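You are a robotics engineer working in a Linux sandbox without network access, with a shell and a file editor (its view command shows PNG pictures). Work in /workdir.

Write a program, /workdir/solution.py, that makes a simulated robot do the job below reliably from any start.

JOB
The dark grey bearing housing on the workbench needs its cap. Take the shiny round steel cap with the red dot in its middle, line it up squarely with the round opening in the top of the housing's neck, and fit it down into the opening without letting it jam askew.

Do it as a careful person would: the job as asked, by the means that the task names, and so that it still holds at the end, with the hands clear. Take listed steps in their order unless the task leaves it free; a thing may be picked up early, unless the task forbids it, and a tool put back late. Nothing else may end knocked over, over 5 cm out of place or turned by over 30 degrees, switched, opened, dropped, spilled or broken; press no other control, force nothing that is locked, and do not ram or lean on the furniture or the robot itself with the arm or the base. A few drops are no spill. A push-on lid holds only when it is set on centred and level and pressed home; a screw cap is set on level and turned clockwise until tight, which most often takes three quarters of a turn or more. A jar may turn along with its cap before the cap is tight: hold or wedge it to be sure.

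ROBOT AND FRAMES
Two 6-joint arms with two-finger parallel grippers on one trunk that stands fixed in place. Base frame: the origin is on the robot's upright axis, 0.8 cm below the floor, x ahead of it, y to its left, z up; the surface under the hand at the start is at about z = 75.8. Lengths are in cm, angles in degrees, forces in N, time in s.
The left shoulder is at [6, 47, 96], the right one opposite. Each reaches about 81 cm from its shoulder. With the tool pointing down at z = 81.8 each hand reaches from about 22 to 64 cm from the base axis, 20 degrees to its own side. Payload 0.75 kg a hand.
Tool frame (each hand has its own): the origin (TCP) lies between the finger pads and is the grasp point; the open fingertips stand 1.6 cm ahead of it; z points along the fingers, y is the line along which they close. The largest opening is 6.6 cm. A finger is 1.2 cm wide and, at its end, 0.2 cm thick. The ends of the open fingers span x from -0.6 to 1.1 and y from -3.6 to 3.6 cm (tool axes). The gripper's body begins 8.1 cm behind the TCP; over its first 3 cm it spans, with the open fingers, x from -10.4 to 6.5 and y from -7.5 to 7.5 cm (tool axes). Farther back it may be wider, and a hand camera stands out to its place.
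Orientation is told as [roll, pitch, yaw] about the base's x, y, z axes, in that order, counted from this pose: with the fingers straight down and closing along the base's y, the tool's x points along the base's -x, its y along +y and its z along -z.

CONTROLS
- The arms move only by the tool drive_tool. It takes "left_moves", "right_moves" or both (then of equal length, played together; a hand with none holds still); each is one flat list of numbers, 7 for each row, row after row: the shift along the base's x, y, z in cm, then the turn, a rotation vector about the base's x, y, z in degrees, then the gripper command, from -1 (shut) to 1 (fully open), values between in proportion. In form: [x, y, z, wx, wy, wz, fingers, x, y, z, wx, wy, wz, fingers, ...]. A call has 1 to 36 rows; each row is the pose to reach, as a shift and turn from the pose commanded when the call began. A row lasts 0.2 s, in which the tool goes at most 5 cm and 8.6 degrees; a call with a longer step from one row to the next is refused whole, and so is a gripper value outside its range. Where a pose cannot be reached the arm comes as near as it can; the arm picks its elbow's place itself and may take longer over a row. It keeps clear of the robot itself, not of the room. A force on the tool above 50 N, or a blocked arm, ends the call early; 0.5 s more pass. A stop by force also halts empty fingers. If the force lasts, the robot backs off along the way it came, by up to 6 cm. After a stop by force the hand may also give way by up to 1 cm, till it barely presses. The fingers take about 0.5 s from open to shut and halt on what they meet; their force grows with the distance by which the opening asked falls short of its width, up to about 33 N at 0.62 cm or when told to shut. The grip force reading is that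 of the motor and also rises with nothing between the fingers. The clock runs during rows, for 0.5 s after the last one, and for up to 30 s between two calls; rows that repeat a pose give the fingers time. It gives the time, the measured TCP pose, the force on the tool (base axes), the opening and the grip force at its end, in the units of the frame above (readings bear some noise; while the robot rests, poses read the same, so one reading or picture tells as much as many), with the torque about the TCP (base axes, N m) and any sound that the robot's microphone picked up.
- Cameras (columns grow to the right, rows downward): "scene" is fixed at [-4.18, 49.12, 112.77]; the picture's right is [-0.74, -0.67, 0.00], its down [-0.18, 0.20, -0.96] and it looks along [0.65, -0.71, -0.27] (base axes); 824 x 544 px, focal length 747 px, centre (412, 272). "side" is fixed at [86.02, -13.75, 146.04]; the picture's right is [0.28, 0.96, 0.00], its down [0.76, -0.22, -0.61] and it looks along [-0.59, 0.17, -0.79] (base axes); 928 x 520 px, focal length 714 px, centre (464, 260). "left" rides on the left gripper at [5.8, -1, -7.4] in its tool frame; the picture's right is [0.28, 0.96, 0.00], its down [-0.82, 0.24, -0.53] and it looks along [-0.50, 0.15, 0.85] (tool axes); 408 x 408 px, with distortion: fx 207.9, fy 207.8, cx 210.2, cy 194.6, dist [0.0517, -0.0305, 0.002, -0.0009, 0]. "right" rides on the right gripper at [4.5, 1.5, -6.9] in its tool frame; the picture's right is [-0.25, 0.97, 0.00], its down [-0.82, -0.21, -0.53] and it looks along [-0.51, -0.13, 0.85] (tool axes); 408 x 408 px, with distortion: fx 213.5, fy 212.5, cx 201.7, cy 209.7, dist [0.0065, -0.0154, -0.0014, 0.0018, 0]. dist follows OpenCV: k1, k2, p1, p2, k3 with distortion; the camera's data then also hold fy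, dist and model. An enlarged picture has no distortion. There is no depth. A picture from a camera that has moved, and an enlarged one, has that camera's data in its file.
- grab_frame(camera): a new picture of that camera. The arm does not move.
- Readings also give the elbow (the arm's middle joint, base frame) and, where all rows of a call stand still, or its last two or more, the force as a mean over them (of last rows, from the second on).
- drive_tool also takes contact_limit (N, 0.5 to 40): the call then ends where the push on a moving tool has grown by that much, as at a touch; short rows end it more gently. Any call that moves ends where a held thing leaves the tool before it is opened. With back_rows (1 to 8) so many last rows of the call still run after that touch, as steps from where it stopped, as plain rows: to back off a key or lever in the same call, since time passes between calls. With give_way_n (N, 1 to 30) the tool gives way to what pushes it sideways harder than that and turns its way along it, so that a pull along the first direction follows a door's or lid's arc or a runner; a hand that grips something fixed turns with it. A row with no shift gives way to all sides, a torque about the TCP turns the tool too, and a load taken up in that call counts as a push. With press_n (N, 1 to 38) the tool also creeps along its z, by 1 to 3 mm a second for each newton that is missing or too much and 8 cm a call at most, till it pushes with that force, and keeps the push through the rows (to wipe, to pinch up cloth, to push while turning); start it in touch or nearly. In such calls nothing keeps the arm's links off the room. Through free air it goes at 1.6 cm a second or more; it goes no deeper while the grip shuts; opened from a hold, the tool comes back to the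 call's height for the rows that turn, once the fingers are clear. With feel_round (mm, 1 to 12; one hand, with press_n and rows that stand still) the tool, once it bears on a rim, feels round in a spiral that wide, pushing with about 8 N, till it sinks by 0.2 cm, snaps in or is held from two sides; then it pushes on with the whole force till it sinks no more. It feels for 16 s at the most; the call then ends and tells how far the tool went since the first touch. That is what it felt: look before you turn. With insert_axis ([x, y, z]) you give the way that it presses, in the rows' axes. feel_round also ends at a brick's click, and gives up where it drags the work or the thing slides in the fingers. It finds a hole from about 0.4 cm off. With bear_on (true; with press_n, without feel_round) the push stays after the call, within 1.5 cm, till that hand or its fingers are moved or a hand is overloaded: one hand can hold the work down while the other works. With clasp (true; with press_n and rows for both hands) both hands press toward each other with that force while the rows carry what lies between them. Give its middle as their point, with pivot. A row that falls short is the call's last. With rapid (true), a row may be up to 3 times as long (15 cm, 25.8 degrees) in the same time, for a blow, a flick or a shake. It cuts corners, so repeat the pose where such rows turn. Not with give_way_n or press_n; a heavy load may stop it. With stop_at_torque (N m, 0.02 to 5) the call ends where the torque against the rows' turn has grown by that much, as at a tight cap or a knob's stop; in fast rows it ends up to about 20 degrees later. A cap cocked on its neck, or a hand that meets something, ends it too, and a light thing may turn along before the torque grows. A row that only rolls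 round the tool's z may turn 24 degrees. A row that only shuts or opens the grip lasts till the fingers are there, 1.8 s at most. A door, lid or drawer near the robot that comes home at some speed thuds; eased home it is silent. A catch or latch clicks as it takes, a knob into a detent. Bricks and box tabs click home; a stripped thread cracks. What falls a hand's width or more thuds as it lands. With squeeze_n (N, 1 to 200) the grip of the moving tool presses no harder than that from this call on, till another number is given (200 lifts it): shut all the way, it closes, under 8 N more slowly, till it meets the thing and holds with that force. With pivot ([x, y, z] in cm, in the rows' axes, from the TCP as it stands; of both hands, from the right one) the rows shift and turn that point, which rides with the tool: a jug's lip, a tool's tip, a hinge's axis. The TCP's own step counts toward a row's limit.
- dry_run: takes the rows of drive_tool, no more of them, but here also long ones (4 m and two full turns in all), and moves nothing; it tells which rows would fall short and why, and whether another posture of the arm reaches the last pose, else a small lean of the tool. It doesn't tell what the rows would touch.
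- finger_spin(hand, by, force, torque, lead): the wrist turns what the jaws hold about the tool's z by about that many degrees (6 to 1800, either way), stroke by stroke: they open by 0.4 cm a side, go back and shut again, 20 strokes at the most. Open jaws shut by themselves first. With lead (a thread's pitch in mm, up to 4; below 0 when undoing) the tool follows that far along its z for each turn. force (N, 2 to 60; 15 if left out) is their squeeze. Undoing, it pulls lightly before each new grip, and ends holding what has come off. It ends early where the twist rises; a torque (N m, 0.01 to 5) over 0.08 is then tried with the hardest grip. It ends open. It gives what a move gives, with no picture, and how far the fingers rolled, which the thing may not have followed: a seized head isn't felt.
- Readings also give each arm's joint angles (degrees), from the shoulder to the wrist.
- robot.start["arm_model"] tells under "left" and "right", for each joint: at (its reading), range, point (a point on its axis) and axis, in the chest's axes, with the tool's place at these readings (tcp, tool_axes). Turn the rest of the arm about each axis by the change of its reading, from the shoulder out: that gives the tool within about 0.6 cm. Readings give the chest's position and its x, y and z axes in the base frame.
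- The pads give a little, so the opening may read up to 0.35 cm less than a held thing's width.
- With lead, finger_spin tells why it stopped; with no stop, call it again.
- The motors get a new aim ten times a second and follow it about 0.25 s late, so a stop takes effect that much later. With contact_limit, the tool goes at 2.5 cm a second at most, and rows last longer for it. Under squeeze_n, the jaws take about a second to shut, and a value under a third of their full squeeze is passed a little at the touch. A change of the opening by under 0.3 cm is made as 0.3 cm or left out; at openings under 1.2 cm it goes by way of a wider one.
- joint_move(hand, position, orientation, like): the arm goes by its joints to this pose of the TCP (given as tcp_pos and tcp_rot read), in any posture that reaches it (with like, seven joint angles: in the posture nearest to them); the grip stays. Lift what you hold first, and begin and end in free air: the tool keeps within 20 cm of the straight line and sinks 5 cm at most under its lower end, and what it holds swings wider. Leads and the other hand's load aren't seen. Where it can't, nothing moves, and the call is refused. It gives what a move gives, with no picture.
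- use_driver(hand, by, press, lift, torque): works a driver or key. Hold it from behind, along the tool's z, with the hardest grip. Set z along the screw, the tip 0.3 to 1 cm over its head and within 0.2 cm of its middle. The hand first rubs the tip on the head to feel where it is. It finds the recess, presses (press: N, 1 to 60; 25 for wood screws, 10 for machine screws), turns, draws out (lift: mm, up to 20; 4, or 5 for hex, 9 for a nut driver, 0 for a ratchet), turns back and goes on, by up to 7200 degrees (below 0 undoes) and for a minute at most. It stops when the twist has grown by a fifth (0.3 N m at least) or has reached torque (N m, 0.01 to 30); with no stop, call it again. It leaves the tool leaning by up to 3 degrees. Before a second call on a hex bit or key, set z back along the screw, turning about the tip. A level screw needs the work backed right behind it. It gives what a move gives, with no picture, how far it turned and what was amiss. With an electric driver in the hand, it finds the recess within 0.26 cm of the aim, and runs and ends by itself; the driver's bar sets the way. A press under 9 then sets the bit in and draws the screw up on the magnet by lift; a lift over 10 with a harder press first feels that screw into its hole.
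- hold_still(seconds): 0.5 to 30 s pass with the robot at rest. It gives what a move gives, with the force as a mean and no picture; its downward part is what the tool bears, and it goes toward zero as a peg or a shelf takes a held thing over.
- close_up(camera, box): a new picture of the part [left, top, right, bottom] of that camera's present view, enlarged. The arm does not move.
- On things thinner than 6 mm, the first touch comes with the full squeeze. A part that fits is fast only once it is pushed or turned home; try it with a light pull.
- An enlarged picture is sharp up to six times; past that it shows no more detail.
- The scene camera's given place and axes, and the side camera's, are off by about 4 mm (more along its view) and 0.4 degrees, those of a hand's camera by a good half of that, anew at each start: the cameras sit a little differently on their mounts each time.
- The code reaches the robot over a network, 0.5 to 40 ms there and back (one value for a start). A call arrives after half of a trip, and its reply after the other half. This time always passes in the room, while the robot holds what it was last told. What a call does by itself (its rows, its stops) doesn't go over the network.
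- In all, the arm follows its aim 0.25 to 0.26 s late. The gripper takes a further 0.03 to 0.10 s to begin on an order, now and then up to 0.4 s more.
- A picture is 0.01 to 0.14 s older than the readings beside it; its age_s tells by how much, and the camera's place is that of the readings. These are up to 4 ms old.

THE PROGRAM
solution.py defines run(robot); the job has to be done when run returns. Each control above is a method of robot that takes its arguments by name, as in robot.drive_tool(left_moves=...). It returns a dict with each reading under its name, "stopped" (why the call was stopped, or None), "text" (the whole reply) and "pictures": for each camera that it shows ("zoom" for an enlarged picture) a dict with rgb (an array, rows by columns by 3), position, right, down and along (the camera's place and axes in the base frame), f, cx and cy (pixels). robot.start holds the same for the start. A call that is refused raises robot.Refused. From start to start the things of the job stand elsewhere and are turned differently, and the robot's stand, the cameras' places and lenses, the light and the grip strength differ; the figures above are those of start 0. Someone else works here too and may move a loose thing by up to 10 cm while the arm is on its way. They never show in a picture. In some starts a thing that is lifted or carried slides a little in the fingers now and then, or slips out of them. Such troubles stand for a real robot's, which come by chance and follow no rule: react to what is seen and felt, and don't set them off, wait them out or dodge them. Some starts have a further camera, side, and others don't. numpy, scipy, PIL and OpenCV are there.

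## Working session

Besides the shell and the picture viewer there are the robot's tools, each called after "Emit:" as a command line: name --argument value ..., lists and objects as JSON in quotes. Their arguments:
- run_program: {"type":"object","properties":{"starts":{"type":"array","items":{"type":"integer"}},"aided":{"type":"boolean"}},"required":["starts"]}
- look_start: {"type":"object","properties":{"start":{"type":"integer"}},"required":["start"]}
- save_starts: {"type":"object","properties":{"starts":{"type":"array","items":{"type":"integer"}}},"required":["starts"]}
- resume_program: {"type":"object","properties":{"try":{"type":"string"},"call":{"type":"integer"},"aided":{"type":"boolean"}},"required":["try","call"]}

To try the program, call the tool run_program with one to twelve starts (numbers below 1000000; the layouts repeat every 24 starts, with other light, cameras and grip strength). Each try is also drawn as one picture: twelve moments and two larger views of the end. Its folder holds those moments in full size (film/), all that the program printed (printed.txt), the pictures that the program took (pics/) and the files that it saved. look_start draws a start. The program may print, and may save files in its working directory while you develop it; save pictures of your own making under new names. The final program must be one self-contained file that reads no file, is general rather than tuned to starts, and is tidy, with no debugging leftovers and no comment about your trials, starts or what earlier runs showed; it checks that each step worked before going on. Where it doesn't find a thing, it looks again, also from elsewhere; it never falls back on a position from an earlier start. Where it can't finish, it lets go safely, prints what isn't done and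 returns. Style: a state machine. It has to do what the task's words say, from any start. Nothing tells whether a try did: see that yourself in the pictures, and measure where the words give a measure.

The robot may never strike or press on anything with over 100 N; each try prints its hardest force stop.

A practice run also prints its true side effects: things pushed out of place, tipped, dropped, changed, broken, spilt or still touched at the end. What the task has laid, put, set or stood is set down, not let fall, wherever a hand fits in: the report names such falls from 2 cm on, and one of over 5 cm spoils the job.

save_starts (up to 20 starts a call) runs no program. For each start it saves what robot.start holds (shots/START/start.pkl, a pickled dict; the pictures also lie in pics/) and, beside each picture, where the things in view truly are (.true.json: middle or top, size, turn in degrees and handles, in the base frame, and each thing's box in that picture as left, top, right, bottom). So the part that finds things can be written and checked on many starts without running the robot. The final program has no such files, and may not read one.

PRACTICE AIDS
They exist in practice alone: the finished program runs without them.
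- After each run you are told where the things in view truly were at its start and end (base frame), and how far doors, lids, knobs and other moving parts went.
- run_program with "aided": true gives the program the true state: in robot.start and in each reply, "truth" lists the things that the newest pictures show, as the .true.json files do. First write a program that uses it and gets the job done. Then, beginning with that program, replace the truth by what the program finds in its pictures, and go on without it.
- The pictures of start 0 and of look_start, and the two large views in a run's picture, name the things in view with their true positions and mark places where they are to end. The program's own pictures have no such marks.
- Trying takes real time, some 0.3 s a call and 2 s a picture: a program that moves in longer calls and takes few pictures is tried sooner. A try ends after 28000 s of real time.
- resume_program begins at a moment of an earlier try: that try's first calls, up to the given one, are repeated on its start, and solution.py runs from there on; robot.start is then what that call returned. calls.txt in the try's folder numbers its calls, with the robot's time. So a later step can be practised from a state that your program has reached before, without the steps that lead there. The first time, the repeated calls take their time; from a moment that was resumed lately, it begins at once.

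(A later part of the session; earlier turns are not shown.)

Emit:
run_program --starts '[120,127,128,129,130,131,132,133,134,135,136,137]'

```text
start 120: the program ran to its end; ended at 43 s after 28 calls; force stops 0; side effects: none; picture: runs/047_start120/film.png
truly, at the start (base frame, cm): steel cap middle [55.5, -8.8, 76.4], turned 96.0 degrees; bearing housing bore top [51.3, 10.2, 77.3], turned 93.0 degrees; bearing housing middle [51.3, 10.2, 79.4], turned 93.0 degrees; combination pliers middle [63.7, 5.3, 76.5], turned 100.0 degrees; combination pliers handle middle [65.4, 5.7, 76.5], turned to 0.0 degrees (shut 0.0, open 32.0); bent washer middle [63.2, 25.3, 76.0], turned 144.0 degrees; bent washer's raised half middle [64.3, 24.6, 76.0], turned to 0.0 degrees (shut 0.0, open 30.0)
truly, at the end (base frame, cm): steel cap middle [56.5, 0.2, 76.4], turned 96.0 degrees; bearing housing bore top [51.3, 10.2, 77.3], turned 93.0 degrees; bearing housing middle [51.3, 10.2, 79.4], turned 93.0 degrees; steel hammer middle [56.3, 35.5, 77.3], turned 92.0 degrees; bent washer middle [63.2, 25.3, 76.0], turned 144.0 degrees; long screwdriver middle [62.6, -34.3, 76.8], turned 89.0 degrees; bent washer's raised half middle [64.3, 24.6, 76.0], turned to 0.0 degrees (shut 0.0, open 30.0)
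truly, parts that move: combination pliers handle turns from 0 (shut) to 32 (open) degrees: 0 at the start, 0 to 0 on the way, 0 at the end; bent washer's raised half turns from 0 (shut) to 30 (open) degrees: 0 at the start, 0 to 0 on the way, 0 at the end; scrap scale tare button slides from 0 (shut) to 2 (open) mm: -0 at the start, -0 to -0 on the way, -0 at the end
survey plan choose approa Lcap survey plan approa NOT DONE: the cap lies where the fingers cannot take it.

start 127: the program ran to its end; ended at 107 s after 138 calls; force stops 0; side effects: none; picture: runs/047_start127/film.png
truly, at the start (base frame, cm): 
truly, at the end (base frame, cm): 
truly, parts that move: combination pliers handle turns from 0 (shut) to 32 (open) degrees: 0 at the start, 0 to 0 on the way, 0 at the end; bent washer's raised half turns from 0 (shut) to 30 (open) degrees: 0 at the start, 0 to 0 on the way, 0 at the end; scrap scale tare button slides from 0 (shut) to 2 (open) mm: -0 at the start, -0 to -0 on the way, -0 at the end
survey plan approa grasp carry interrupted: stopped in row 7 (left hand): the held thing left the tool; the commanded pose is now the measure
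recove Lcap survey inspec search NOT DONE: the cap is not seen, dot up, in the bore or on the bench.

start 128: the program ran to its end; ended at 150 s after 147 calls; force stops 0; side effects: none; picture: runs/047_start128/film.png
truly, at the start (base frame, cm): steel cap middle [45.1, -12.1, 75.0], turned 94.0 degrees; bearing housing middle [42.9, 8.1, 78.0], turned 88.0 degrees; long screwdriver middle [51.2, -39.2, 75.4], turned 96.0 degrees; combination pliers middle [55.6, 3.0, 75.1], turned 84.0 degrees; combination pliers handle middle [57.4, 2.9, 75.1], turned to 0.0 degrees (shut 0.0, open 32.0); tied copper hank middle [67.7, -5.9, 75.8], turned 103.0 degrees; bent washer's raised half middle [62.9, 23.6, 74.6], turned to 0.0 degrees (shut 0.0, open 30.0); bent washer middle [62.9, 24.9, 74.6], turned 88.0 degrees; copper scrap tray middle [73.2, -12.7, 77.2], turned 93.0 degrees; tied copper hank middle [77.7, -20.5, 75.8], turned 168.0 degrees; steel hammer middle [52.6, 35.9, 75.7], turned 50.0 degrees
truly, at the end (base frame, cm): steel cap middle [43.0, 8.1, 76.6], turned 127.0 degrees; bearing housing bore top [42.9, 8.1, 75.9], turned 88.0 degrees; bearing housing middle [42.9, 8.1, 78.0], turned 88.0 degrees; long screwdriver middle [51.2, -39.2, 75.4], turned 96.0 degrees; steel hammer middle [52.6, 35.9, 75.7], turned 50.0 degrees; bent washer middle [62.9, 24.9, 74.6], turned 88.0 degrees; bent washer's raised half middle [62.9, 23.6, 74.6], turned to 0.0 degrees (shut 0.0, open 30.0)
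truly, parts that move: combination pliers handle turns from 0 (shut) to 32 (open) degrees: 0 at the start, 0 to 0 on the way, 0 at the end; bent washer's raised half turns from 0 (shut) to 30 (open) degrees: 0 at the start, 0 to 0 on the way, 0 at the end
survey plan choose approa grasp set_do plan approa grasp carry line_u insert releas inspec Done: the cap lies level at the bottom of the bore.

start 129: the program ran to its end; ended at 97 s after 86 calls; force stops 0; side effects: none; picture: runs/047_start129/film.png
truly, at the start (base frame, cm): steel cap middle [45.4, -16.7, 76.3], turned 92.0 degrees; bearing housing middle [44.1, 3.7, 79.3], turned 86.0 degrees; combination pliers middle [56.2, -2.3, 76.4], turned 95.0 degrees; combination pliers handle middle [58.0, -2.0, 76.4], turned to 0.0 degrees (shut 0.0, open 32.0); bent washer's raised half middle [62.3, 24.3, 75.9], turned to 0.0 degrees (shut 0.0, open 30.0); bent washer middle [62.2, 25.7, 75.9], turned 95.0 degrees; long screwdriver middle [53.3, -45.6, 76.7], turned 99.0 degrees; steel hammer middle [53.7, 29.0, 77.2], turned 49.0 degrees; tied copper hank middle [68.1, -10.3, 77.1], turned 101.0 degrees; copper scrap tray middle [73.2, -17.2, 78.6], turned 91.0 degrees
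truly, at the end (base frame, cm): steel cap middle [44.0, 3.7, 77.9], turned 105.0 degrees; bearing housing bore top [44.1, 3.7, 77.2], turned 86.0 degrees; bearing housing middle [44.1, 3.7, 79.3], turned 86.0 degrees; steel hammer middle [53.7, 29.0, 77.2], turned 49.0 degrees; bent washer middle [62.2, 25.7, 75.9], turned 95.0 degrees; bent washer's raised half middle [62.3, 24.3, 75.9], turned to 0.0 degrees (shut 0.0, open 30.0); long screwdriver middle [53.3, -45.6, 76.7], turned 99.0 degrees
truly, parts that move: combination pliers handle turns from 0 (shut) to 32 (open) degrees: 0 at the start, 0 to 0 on the way, 0 at the end; bent washer's raised half turns from 0 (shut) to 30 (open) degrees: 0 at the start, 0 to 0 on the way, 0 at the end
survey plan approa grasp carry line_u insert releas inspec Done: the cap lies level at the bottom of the bore.

start 130: the program ran to its end; ended at 64 s after 70 calls; force stops 0; side effects: none; picture: runs/047_start130/film.png
truly, at the start (base frame, cm): steel cap middle [44.4, 3.1, 76.0], turned 94.0 degrees; bearing housing bore top [41.2, 22.1, 77.0], turned 90.0 degrees; bearing housing middle [41.2, 22.1, 79.0], turned 90.0 degrees; combination pliers middle [54.0, 20.6, 76.1], turned 87.0 degrees; combination pliers handle middle [55.8, 20.6, 76.1], turned to 0.0 degrees (shut 0.0, open 32.0); bent washer middle [60.7, 41.0, 75.6], turned 146.0 degrees; bent washer's raised half middle [61.9, 40.2, 75.6], turned to 0.0 degrees (shut 0.0, open 30.0); tied copper hank middle [67.0, 31.5, 76.4], turned 114.0 degrees; steel hammer middle [55.0, 47.5, 76.9], turned 87.0 degrees; tied copper hank middle [67.1, 9.4, 76.8], turned 105.0 degrees
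truly, at the end (base frame, cm): steel cap middle [41.2, 22.1, 77.6], turned 90.0 degrees; bearing housing bore top [41.2, 22.1, 77.0], turned 90.0 degrees; bearing housing middle [41.2, 22.1, 79.0], turned 90.0 degrees; combination pliers middle [54.0, 20.6, 76.1], turned 87.0 degrees; combination pliers handle middle [55.8, 20.6, 76.1], turned to 0.0 degrees (shut 0.0, open 32.0); long screwdriver middle [57.0, -28.1, 76.4], turned 116.0 degrees; bent washer middle [60.7, 41.0, 75.6], turned 146.0 degrees; bent washer's raised half middle [61.9, 40.2, 75.6], turned to 0.0 degrees (shut 0.0, open 30.0)
truly, parts that move: combination pliers handle turns from 0 (shut) to 32 (open) degrees: 0 at the start, 0 to 0 on the way, 0 at the end; bent washer's raised half turns from 0 (shut) to 30 (open) degrees: 0 at the start, 0 to 0 on the way, 0 at the end
survey plan approa grasp carry line_u insert interrupted: stopped in row 1 (left hand): the held thing left the tool; the commanded pose is now the measure
recove Lcap survey inspec Done: the cap lies level at the bottom of the bore.

start 131: the program ran to its end; ended at 190 s after 182 calls; force stops 0; side effects: none; picture: runs/047_start131/film.png
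truly, at the start (base frame, cm): steel cap middle [45.4, -10.7, 76.2], turned 90.0 degrees; bearing housing bore top [42.0, 8.0, 77.1], turned 91.0 degrees; bearing housing middle [42.0, 8.0, 79.2], turned 91.0 degrees; combination pliers middle [53.0, 2.7, 76.3], turned 71.0 degrees; combination pliers handle middle [54.7, 2.2, 76.3], turned to 0.0 degrees (shut 0.0, open 32.0); steel hammer middle [51.8, 27.2, 77.1], turned 108.0 degrees; bent washer middle [63.8, 29.6, 75.8], turned 125.0 degrees; bent washer's raised half middle [64.6, 28.5, 75.8], turned to 0.0 degrees (shut 0.0, open 30.0); tied copper hank middle [70.6, 13.6, 76.6], turned 108.0 degrees
truly, at the end (base frame, cm): steel cap middle [41.9, 8.1, 77.8], turned 77.0 degrees; bearing housing bore top [42.0, 8.1, 77.1], turned 91.0 degrees; steel hammer middle [51.8, 27.2, 77.1], turned 108.0 degrees; bearing housing middle [42.0, 8.1, 79.2], turned 91.0 degrees; long screwdriver middle [54.1, -36.3, 76.6], turned 82.0 degrees; bent washer middle [63.8, 29.6, 75.8], turned 125.0 degrees; combination pliers middle [53.0, 2.7, 76.3], turned 72.0 degrees; bent washer's raised half middle [64.6, 28.5, 75.8], turned to 0.0 degrees (shut 0.0, open 30.0); combination pliers handle middle [54.8, 2.3, 76.3], turned to 0.0 degrees (shut 0.0, open 32.0)
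truly, parts that move: combination pliers handle turns from 0 (shut) to 32 (open) degrees: 0 at the start, 0 to 0 on the way, 0 at the end; bent washer's raised half turns from 0 (shut) to 30 (open) degrees: 0 at the start, 0 to 0 on the way, 0 at the end
survey plan choose approa grasp set_do interrupted: stopped in row 11 (right hand): the held thing left the tool; the commanded pose is now the measu
recove Lcap survey plan choose approa Lcap survey plan choose approa grasp set_do plan approa grasp carry line_u insert releas inspec Done: the cap lies level at the bottom of the bore.

start 132: the program ran to its end; ended at 131 s after 140 calls; force stops 0; side effects: none; picture: runs/047_start132/film.png
truly, at the start (base frame, cm): steel cap middle [50.1, -7.2, 75.4], turned 88.0 degrees; bearing housing middle [47.9, 12.9, 78.4], turned 84.0 degrees; combination pliers middle [60.1, 7.9, 75.5], turned 57.0 degrees; combination pliers handle middle [61.6, 7.0, 75.5], turned to 0.0 degrees (shut 0.0, open 32.0)
truly, at the end (base frame, cm): steel cap middle [47.9, 12.9, 77.0], turned 143.0 degrees; bearing housing bore top [48.0, 13.0, 76.4], turned 84.0 degrees; bearing housing middle [48.0, 13.0, 78.4], turned 84.0 degrees; long screwdriver middle [53.1, -36.4, 75.8], turned 97.0 degrees; combination pliers middle [60.1, 7.9, 75.5], turned 57.0 degrees
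truly, parts that move: combination pliers handle turns from 0 (shut) to 32 (open) degrees: 0 at the start, 0 to 0 on the way, 0 at the end; bent washer's raised half turns from 0 (shut) to 30 (open) degrees: 0 at the start, 0 to 0 on the way, 0 at the end
survey plan choose approa grasp set_do plan approa Lcap survey plan approa grasp carry line_u insert line_u interrupted: stopped in row 3 (left hand): the held thing left the tool; the commanded pose is now the measure
recove Lcap survey plan approa NOT DONE: the cap lies where the fingers cannot take it.

start 133: the program ran to its end; ended at 133 s after 131 calls; force stops 0; side effects: none; picture: runs/047_start133/film.png
truly, at the start (base frame, cm): steel cap middle [44.5, -7.1, 75.3], turned 90.0 degrees; bearing housing bore top [44.7, 10.8, 76.2], turned 86.0 degrees; bearing housing middle [44.7, 10.8, 78.3], turned 86.0 degrees; combination pliers middle [56.5, 7.1, 75.4], turned 73.0 degrees; combination pliers handle middle [58.3, 6.7, 75.4], turned to 0.0 degrees (shut 0.0, open 32.0); bent washer middle [58.3, 26.1, 74.9], turned 125.0 degrees; bent washer's raised half middle [59.1, 25.0, 74.9], turned to 0.0 degrees (shut 0.0, open 30.0); tied copper hank middle [66.7, -4.6, 76.1], turned 94.0 degrees
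truly, at the end (base frame, cm): steel cap middle [44.6, 10.8, 76.9], turned 133.0 degrees; bearing housing bore top [44.7, 10.8, 76.2], turned 86.0 degrees; bearing housing middle [44.7, 10.8, 78.3], turned 86.0 degrees; long screwdriver middle [49.1, -41.0, 75.7], turned 117.0 degrees; bent washer middle [58.3, 26.1, 74.9], turned 125.0 degrees; bent washer's raised half middle [59.1, 25.0, 74.9], turned to 0.0 degrees (shut 0.0, open 30.0); combination pliers middle [56.5, 7.1, 75.4], turned 73.0 degrees; scrap scale tare button middle [61.9, -46.2, 76.6], slid to -0.0 (shut 0.0, open 0.2); steel hammer middle [57.4, 39.3, 76.2], turned 63.0 degrees
truly, parts that move: combination pliers handle turns from 0 (shut) to 32 (open) degrees: 0 at the start, 0 to 0 on the way, 0 at the end; bent washer's raised half turns from 0 (shut) to 30 (open) degrees: 0 at the start, 0 to 0 on the way, 0 at the end; scrap scale tare button slides from 0 (shut) to 2 (open) mm: -0 at the start, -0 to -0 on the way, -0 at the end
survey plan choose approa grasp set_do plan approa grasp carry line_u insert line_u insert releas inspec Done: the cap lies level at the bottom of the bore.

start 134: the program ran to its end; ended at 86 s after 76 calls; force stops 0; side effects: none; picture: runs/047_start134/film.png
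truly, at the start (base frame, cm): steel cap middle [46.1, -18.0, 76.0], turned 83.0 degrees; bearing housing middle [46.8, 1.9, 79.0], turned 87.0 degrees; long screwdriver middle [51.7, -46.5, 76.4], turned 65.0 degrees; bent washer's raised half middle [58.5, 14.8, 75.6], turned to 0.0 degrees (shut 0.0, open 30.0); combination pliers middle [58.4, -4.9, 76.1], turned 93.0 degrees; bent washer middle [59.6, 15.6, 75.6], turned 37.0 degrees; combination pliers handle middle [60.1, -4.7, 76.1], turned to 0.0 degrees (shut 0.0, open 32.0); steel hammer middle [51.2, 27.5, 76.9], turned 57.0 degrees; tied copper hank middle [69.8, -13.2, 76.8], turned 99.0 degrees; copper scrap tray middle [74.6, -20.5, 78.1], turned 89.0 degrees; tied copper hank middle [78.4, -28.9, 76.8], turned 164.0 degrees; tied copper hank middle [72.1, 11.5, 76.6], turned 103.0 degrees
truly, at the end (base frame, cm): steel cap middle [46.8, 1.9, 77.6], turned 90.0 degrees; bearing housing bore top [46.8, 1.9, 76.9], turned 87.0 degrees; steel hammer middle [51.2, 27.5, 76.9], turned 57.0 degrees; bearing housing middle [46.8, 1.9, 79.0], turned 87.0 degrees; long screwdriver middle [51.7, -46.5, 76.4], turned 65.0 degrees; bent washer's raised half middle [58.5, 14.8, 75.6], turned to 0.0 degrees (shut 0.0, open 30.0); bent washer middle [59.6, 15.6, 75.6], turned 37.0 degrees
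truly, parts that move: bent washer's raised half turns from 0 (shut) to 30 (open) degrees: 0 at the start, 0 to 0 on the way, 0 at the end; combination pliers handle turns from 0 (shut) to 32 (open) degrees: 0 at the start, 0 to 0 on the way, 0 at the end
survey plan approa grasp carry line_u insert releas inspec Done: the cap lies level at the bottom of the bore.

start 135: the program ran to its end; ended at 104 s after 88 calls; force stops 0; side effects: none; picture: runs/047_start135/film.png
truly, at the start (base frame, cm): steel cap middle [46.5, -12.1, 76.2], turned 85.0 degrees; bearing housing bore top [44.6, 9.6, 77.2], turned 88.0 degrees; bearing housing middle [44.6, 9.6, 79.2], turned 88.0 degrees; combination pliers middle [53.7, 0.2, 76.3], turned 76.0 degrees; combination pliers handle middle [55.4, -0.2, 76.3], turned to 0.0 degrees (shut 0.0, open 32.0)
truly, at the end (base frame, cm): steel cap middle [44.6, 9.6, 77.8], turned 121.0 degrees; bearing housing bore top [44.6, 9.6, 77.2], turned 88.0 degrees; bearing housing middle [44.6, 9.6, 79.2], turned 88.0 degrees; steel hammer middle [52.5, 32.1, 77.0], turned 58.0 degrees; long screwdriver middle [53.5, -38.8, 76.6], turned 95.0 degrees; bent washer's raised half middle [62.3, 26.9, 75.9], turned to 0.0 degrees (shut 0.0, open 30.0); bent washer middle [63.2, 28.0, 75.9], turned 52.0 degrees; combination pliers middle [53.7, 0.2, 76.3], turned 76.0 degrees
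truly, parts that move: combination pliers handle turns from 0 (shut) to 32 (open) degrees: 0 at the start, 0 to 0 on the way, 0 at the end; bent washer's raised half turns from 0 (shut) to 30 (open) degrees: 0 at the start, 0 to 0 on the way, 0 at the end
survey plan choose approa grasp set_do plan approa grasp carry line_u insert releas inspec Done: the cap lies level at the bottom of the bore.

start 136: the program ran to its end; ended at 135 s after 142 calls; force stops 0; side effects: none; picture: runs/047_start136/film.png
truly, at the start (base frame, cm): steel cap middle [34.7, -15.4, 76.2], turned 89.0 degrees; bearing housing bore top [33.0, 5.2, 77.2], turned 89.0 degrees; bearing housing middle [33.0, 5.2, 79.2], turned 89.0 degrees; combination pliers middle [45.8, 1.7, 76.4], turned 74.0 degrees; tied copper hank middle [57.6, -8.7, 77.0], turned 103.0 degrees; copper scrap tray middle [62.8, -15.7, 78.4], turned 93.0 degrees; combination pliers handle middle [47.6, 1.3, 76.4], turned to 0.0 degrees (shut 0.0, open 32.0); long screwdriver middle [41.0, -41.2, 76.6], turned 111.0 degrees; tied copper hank middle [67.0, -23.8, 77.0], turned 168.0 degrees; bent washer's raised half middle [48.2, 26.0, 75.9], turned to 0.0 degrees (shut 0.0, open 30.0); bent washer middle [49.0, 27.2, 75.9], turned 57.0 degrees; tied copper hank middle [57.8, 11.8, 76.7], turned 89.0 degrees; steel hammer middle [39.1, 29.1, 77.0], turned 104.0 degrees; long steel drift middle [75.2, -24.1, 81.7], turned 93.0 degrees; scrap scale middle [68.5, -51.1, 76.5], turned -54.0 degrees
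truly, at the end (base frame, cm): steel cap middle [33.0, 5.3, 77.8], turned 109.0 degrees; bearing housing bore top [33.0, 5.2, 77.2], turned 89.0 degrees; steel hammer middle [39.1, 29.1, 77.0], turned 104.0 degrees; bent washer's raised half middle [48.2, 26.0, 75.9], turned to 0.0 degrees (shut 0.0, open 30.0); bent washer middle [49.0, 27.2, 75.9], turned 57.0 degrees; bearing housing middle [33.0, 5.2, 79.2], turned 89.0 degrees; long screwdriver middle [41.0, -41.2, 76.6], turned 111.0 degrees; combination pliers middle [45.8, 1.7, 76.4], turned 74.0 degrees; tied copper hank middle [57.8, 11.8, 76.7], turned 89.0 degrees; combination pliers handle middle [47.6, 1.3, 76.4], turned to 0.0 degrees (shut 0.0, open 32.0); tied copper hank middle [57.6, -8.7, 77.0], turned 103.0 degrees; copper scrap tray middle [62.8, -15.7, 78.4], turned 93.0 degrees
truly, parts that move: combination pliers handle turns from 0 (shut) to 32 (open) degrees: 0 at the start, 0 to 0 on the way, 0 at the end; bent washer's raised half turns from 0 (shut) to 30 (open) degrees: 0 at the start, 0 to 0 on the way, 0 at the end
survey plan approa Lcap survey plan approa grasp carry line_u insert releas inspec Done: the cap lies level at the bottom of the bore.

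start 137: the program ran to its end; ended at 164 s after 153 calls; force stops 0; side effects: none; picture: runs/047_start137/film.png
truly, at the start (base frame, cm): steel cap middle [48.3, -12.9, 76.3], turned 90.0 degrees; bearing housing bore top [49.4, 7.9, 77.2], turned 78.0 degrees; bearing housing middle [49.4, 7.9, 79.3], turned 78.0 degrees; combination pliers middle [60.7, 0.9, 76.4], turned 75.0 degrees; long screwdriver middle [52.6, -40.9, 76.7], turned 76.0 degrees; combination pliers handle middle [62.4, 0.5, 76.4], turned to 0.0 degrees (shut 0.0, open 32.0); tied copper hank middle [70.3, -12.1, 77.0], turned 91.0 degrees; copper scrap tray middle [74.0, -19.3, 78.3], turned 81.0 degrees
truly, at the end (base frame, cm): steel cap middle [49.3, 7.9, 77.9], turned 117.0 degrees; bearing housing bore top [49.3, 8.0, 77.2], turned 78.0 degrees; bearing housing middle [49.3, 8.0, 79.3], turned 78.0 degrees; long screwdriver middle [52.6, -40.9, 76.7], turned 76.0 degrees; steel hammer middle [58.0, 32.2, 77.3], turned 89.0 degrees
truly, parts that move: combination pliers handle turns from 0 (shut) to 32 (open) degrees: 0 at the start, 0 to 0 on the way, 0 at the end; bent washer's raised half turns from 0 (shut) to 30 (open) degrees: 0 at the start, 0 to 0 on the way, 0 at the end; scrap scale tare button slides from 0 (shut) to 2 (open) mm: -0 at the start, -0 to -0 on the way, -0 at the end
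survey plan choose approa Lcap survey plan choose approa grasp set_do plan approa grasp carry line_u insert releas inspec Done: the cap lies level at the bottom of the bore.
```

```bash
cd /workdir; grep -vE "nudge|sink|move" runs/047_start120/log.txt | cut -c1-140 | tail -14; echo; grep -vE "nudge|sink" runs/047_start132/log.txt | cut -c1-140 | tail -50; echo; grep -vE "nudge|sink" runs/047_start127/log.txt | cut -c1-150 | sed -n 8,50p
```

```text
17.4 map 0.08 -0.00 #7
17.4 grasp right (15 -15) [ 0.34 -0.08  1.6 ] 0.90 
20.8 measure right cap P([58.22 -6.21 77.82] [-0.112  0.047  0.993] s0.09) #8
20.8 STATE look_for_cap 
22.8 STATE survey 
22.8 measure side housing P([51.54 10.22 83.56] [ 0.002 -0.001  1.   ] s0.81) #9
22.8 measure side cap P([56.59  0.26 77.44] [-0. -0.  1.] s0.89) #10
22.8 STATE plan 
22.8 plan (6 inf) (33 36) 
28.7 STATE approach 
33.8 measure side housing P([51.58 10.2  83.63] [ 0.004 -0.003  1.   ] s0.49) #11
33.8 measure left cap P([56.67  0.45 76.43] [-0.061 -0.08   0.995] s0.82) #12
33.8 map 0.10 0.01 #13
33.8 grasp left None [0.49 0.17 1.65] 0.91 

95.3 held P([48.19 13.29 84.4 ] [0.003 0.011 1.   ] s0.83) P([ 0.07  0.   -0.01] [-0.157  0.001 -0.988] s0.83) 3.8 #34
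95.3 bore P([48.2  13.36 82.31] [ 0.    -0.003  1.   ] s0.70) #35
95.3 INS off 0.08 gap 0.89 tilt 0.79 depth 0.07 False 
97.5 held P([48.32 13.37 83.82] [0.008 0.003 1.   ] s0.83) P([ 0.07  0.   -0.02] [-0.159  0.001 -0.987] s0.83) 3.8 #36
97.5 bore P([48.25 13.34 82.31] [-0.002 -0.002  1.   ] s0.72) #37
97.5 INS off 0.07 gap 0.31 tilt 0.62 depth 0.08 False 
99.3 held P([48.29 13.27 83.83] [0.005 0.001 1.   ] s0.84) P([ 0.07  0.   -0.02] [-0.158  0.001 -0.987] s0.84) 3.8 #38
99.3 bore P([48.22 13.31 82.29] [-0.    -0.003  1.   ] s0.73) #39
99.3 INS off 0.08 gap 0.35 tilt 0.35 depth 0.08 False 
101.6 held P([48.3  13.18 83.74] [0.007 0.004 1.   ] s0.84) P([ 0.07 -0.   -0.02] [-0.158  0.002 -0.987] s0.84) 3.8 #40
101.6 bore P([48.2  13.32 82.3 ] [-0.    -0.003  1.   ] s0.72) #41
101.6 INS off 0.17 gap 0.24 tilt 0.60 depth 0.08 False 
103.2 held P([48.33 13.35 83.73] [ 0.008 -0.003  1.   ] s0.83) P([ 0.07  0.   -0.01] [-0.159  0.001 -0.987] s0.83) 3.8 #42
103.2 bore P([48.24 13.35 82.3 ] [-0.002 -0.002  1.   ] s0.73) #43
103.2 INS off 0.08 gap 0.22 tilt 0.56 depth 0.08 False 
105.5 held P([48.21 13.39 83.54] [ 0.014 -0.009  1.   ] s0.81) P([ 0.07  0.   -0.02] [-0.16  -0.    -0.987] s0.81) 3.8 #44
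105.5 bore P([48.21 13.33 82.29] [-0.002 -0.003  1.   ] s0.74) #45
105.5 INS off 0.07 gap 0.06 tilt 0.98 depth 0.08 False 
110.1 held P([48.23 13.36 83.62] [ 0.009 -0.001  1.   ] s0.82) P([ 0.07  0.   -0.01] [-0.159  0.001 -0.987] s0.82) 3.8 #46
110.1 bore P([48.2  13.33 82.3 ] [-0.001 -0.003  1.   ] s0.72) #47
110.1 INS off 0.04 gap 0.11 tilt 0.60 depth 0.07 False 
112.4 held P([48.09 13.39 83.46] [ 0.017 -0.005  1.   ] s0.84) P([ 0.07  0.   -0.  ] [-0.162 -0.001 -0.987] s0.84) 3.8 #48
112.4 bore P([48.22 13.35 82.33] [-0.004 -0.003  1.   ] s0.74) #49
112.4 INS off 0.15 gap -0.07 tilt 1.18 depth 0.07 False 
112.4 STATE line_up 
114.6 INTERRUPTED stopped in row 3 (left hand): the held thing left the tool; the commanded pose is now the measured one 
114.6 STATE recover 
116.2 move left [48.11 13.45 86.93] [-0.17  0.08 -0.55] [ 0.25  0.45 -0.11] -1.74 
116.2 STATE look_for_cap 
119.0 STATE survey 
119.0 measure side housing P([48.23 12.76 82.58] [0.    0.001 1.   ] s0.81) #50
119.0 measure side cap P([47.27 13.65 80.5 ] [-0.122  0.107  0.987] s0.24) #51
119.0 measure side cap P([81.48 14.63 77.18] [ 0.066 -0.136  0.989] s0.19) #52
119.0 measure side cap P([77.01 15.63 76.96] [0.045 0.01  0.999] s0.13) #53
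119.0 measure side cap P([50.84 10.26 86.07] [-0.057  0.025  0.998] s0.26) #54
119.0 measure scene cap P([44.55 19.24 78.59] [0.014 0.066 0.998] s0.13) #55
119.0 measure scene cap P([48.51  9.81 81.77] [-0.071  0.106  0.992] s0.20) #56
119.0 measure scene cap P([ 72.49 -10.57  81.86] [-0.041  0.131  0.991] s0.24) #57
119.0 measure scene cap P([49.46  6.04 85.89] [-0.02   0.036  0.999] s0.09) #58
119.0 measure left cap P([48.28 13.4  77.93] [ 0.009 -0.007  1.   ] s0.49) #59
119.0 measure left cap P([48.29 13.4  77.89] [-0.005 -0.006  1.   ] s0.63) #60
119.0 STATE plan 
119.0 plan (0 inf) (0 inf) 
119.0 STATE approach 
125.8 move left [48.29 13.4  86.08] [0.1  0.05 0.19] [ 0.21 -0.29  0.24] -1.58 
125.8 measure side housing P([48.23 12.77 82.56] [0.001 0.001 1.   ] s0.73) #61
125.8 measure left cap P([48.36 13.37 77.94] [-0.005 -0.014  1.   ] s0.55) #62
125.8 map 0.03 0.02 #63
125.8 grasp left None [0.33 0.4  1.29] 0.92 
130.8 move left [29.99 29.12 99.99] [ 0.13 -0.47  1.2 ] [-0.97 -1.02 -0.47] 0.28 

10.0 move left [41.79 -2.65 86.91] [-0.49  0.31 -1.37] [ 0.62  1.53 -0.27] -2.72 
10.0 measure side housing P([39.79 16.33 83.4 ] [-0.002  0.002  1.   ] s0.77) #3
10.0 measure left cap P([40.77 -3.37 77.23] [0.001 0.042 0.999] s0.82) #4
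10.0 map 0.04 -0.02 #5
10.0 grasp left (9 0) [ 0.45 -0.29  1.5 ] 0.81 
13.2 move left [40.78 -2.96 80.26] [ 0.08  0.15 -0.14] [ 0.07 -0.06  0.11] -2.82 
13.2 measure left cap P([40.77 -2.89 77.2 ] [ 0.001 -0.     1.   ] s0.90) #6
14.9 move left [40.77 -2.9  77.87] [-0.01  0.01  0.25] [-0.28 -0.36  0.07] -2.55 
14.9 measure left cap P([40.77 -2.88 77.19] [-0.001  0.001  1.   ] s0.88) #7
14.9 STATE grasp 
20.5 measure left cap P([40.77 -2.89 77.22] [-0.002  0.     1.   ] s0.88) #8
23.5 held P([40.8  -2.9  77.25] [0.003 0.004 1.   ] s0.87) P([ 0.17  0.   -0.24] [-0.151  0.01  -0.988] s0.87) 3.88 #9
23.5 DEPTH 0.30 (0.20 -0.21) 
26.6 measure left cap P([40.79 -2.91 77.21] [0.001 0.    1.   ] s0.88) #10
27.7 measure left cap P([40.82 -2.9  77.2 ] [-0.001  0.001  1.   ] s0.88) #11
30.7 held P([40.82 -2.9  77.22] [-0.  0.  1.] s0.87) P([-0.17  0.01 -0.78] [-0.148  0.005 -0.989] s0.87) 3.88 #12
30.7 DEPTH 0.87 (0.06 -0.79) 
33.8 measure left cap P([40.82 -2.89 77.22] [-0.  0.  1.] s0.88) #13
37.7 measure left cap P([40.83 -2.88 77.2 ] [0.001 0.    1.   ] s0.87) #14
41.2 held P([40.8  -2.87 77.49] [ 0.003 -0.003  1.   ] s0.87) P([ 0.15  0.01 -0.51] [-0.158  0.007 -0.987] s0.87) 3.88 #15
41.2 DEPTH 0.57 (0.23 -0.48) 
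41.2 STATE carry 
44.0 INTERRUPTED stopped in row 7 (left hand): the held thing left the tool; the commanded pose is now the measured one 
44.0 STATE recover 
45.5 move left [41.15 -2.92 89.37] [ 0.08  0.02 -0.25] [ 0.22  0.04 -0.08] -1.59 
45.5 STATE look_for_cap 
48.2 STATE survey 
48.2 measure side housing P([39.8  16.32 83.4 ] [-0.001  0.003  1.   ] s0.76) #16
48.2 measure side cap P([40.7  15.96 84.15] [-0.127  0.045  0.991] s0.21) #17
48.2 measure side cap P([50.77 36.07 75.68] [0.061 0.016 0.998] s0.30) #18
48.2 measure side cap P([35.85 -1.32 80.48] [-0.041  0.256  0.966] s0.12) #19
48.2 measure side cap P([42.92 15.04 87.28] [-0.067  0.013  0.998] s0.26) #20
48.2 measure scene cap P([36.36 17.34 84.71] [-0.06   0.024  0.998] s0.22) #21
48.2 measure scene cap P([40.61 -2.35 78.3 ] [-0.233  0.206  0.95 ] s0.36) #22
48.2 measure scene cap P([70.98 -0.42 78.63] [-0.025 -0.011  1.   ] s0.16) #23
48.2 measure scene cap P([41.58 15.26 83.74] [0.122 0.03  0.992] s0.18) #24
48.2 measure left cap P([40.69 -2.46 77.98] [ 0.02  -0.08   0.997] s0.18) #25
48.2 measure left cap P([61.34  5.39 79.25] [ 0.058 -0.007  0.998] s0.16) #26
48.2 measure left cap P([41.1  -3.12 75.5 ] [-0.143 -0.033  0.989] s0.18) #27
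48.2 measure right cap P([ 56.15 -23.32  80.61] [0.036 0.015 0.999] s0.10) #28
48.2 measure right cap P([62.71  4.1  78.66] [0.044 0.014 0.999] s0.24) #29
48.2 measure right cap P([ 59.19 -31.05  79.87] [0.062 0.047 0.997] s0.11) #30
48.2 STATE inspect 
```

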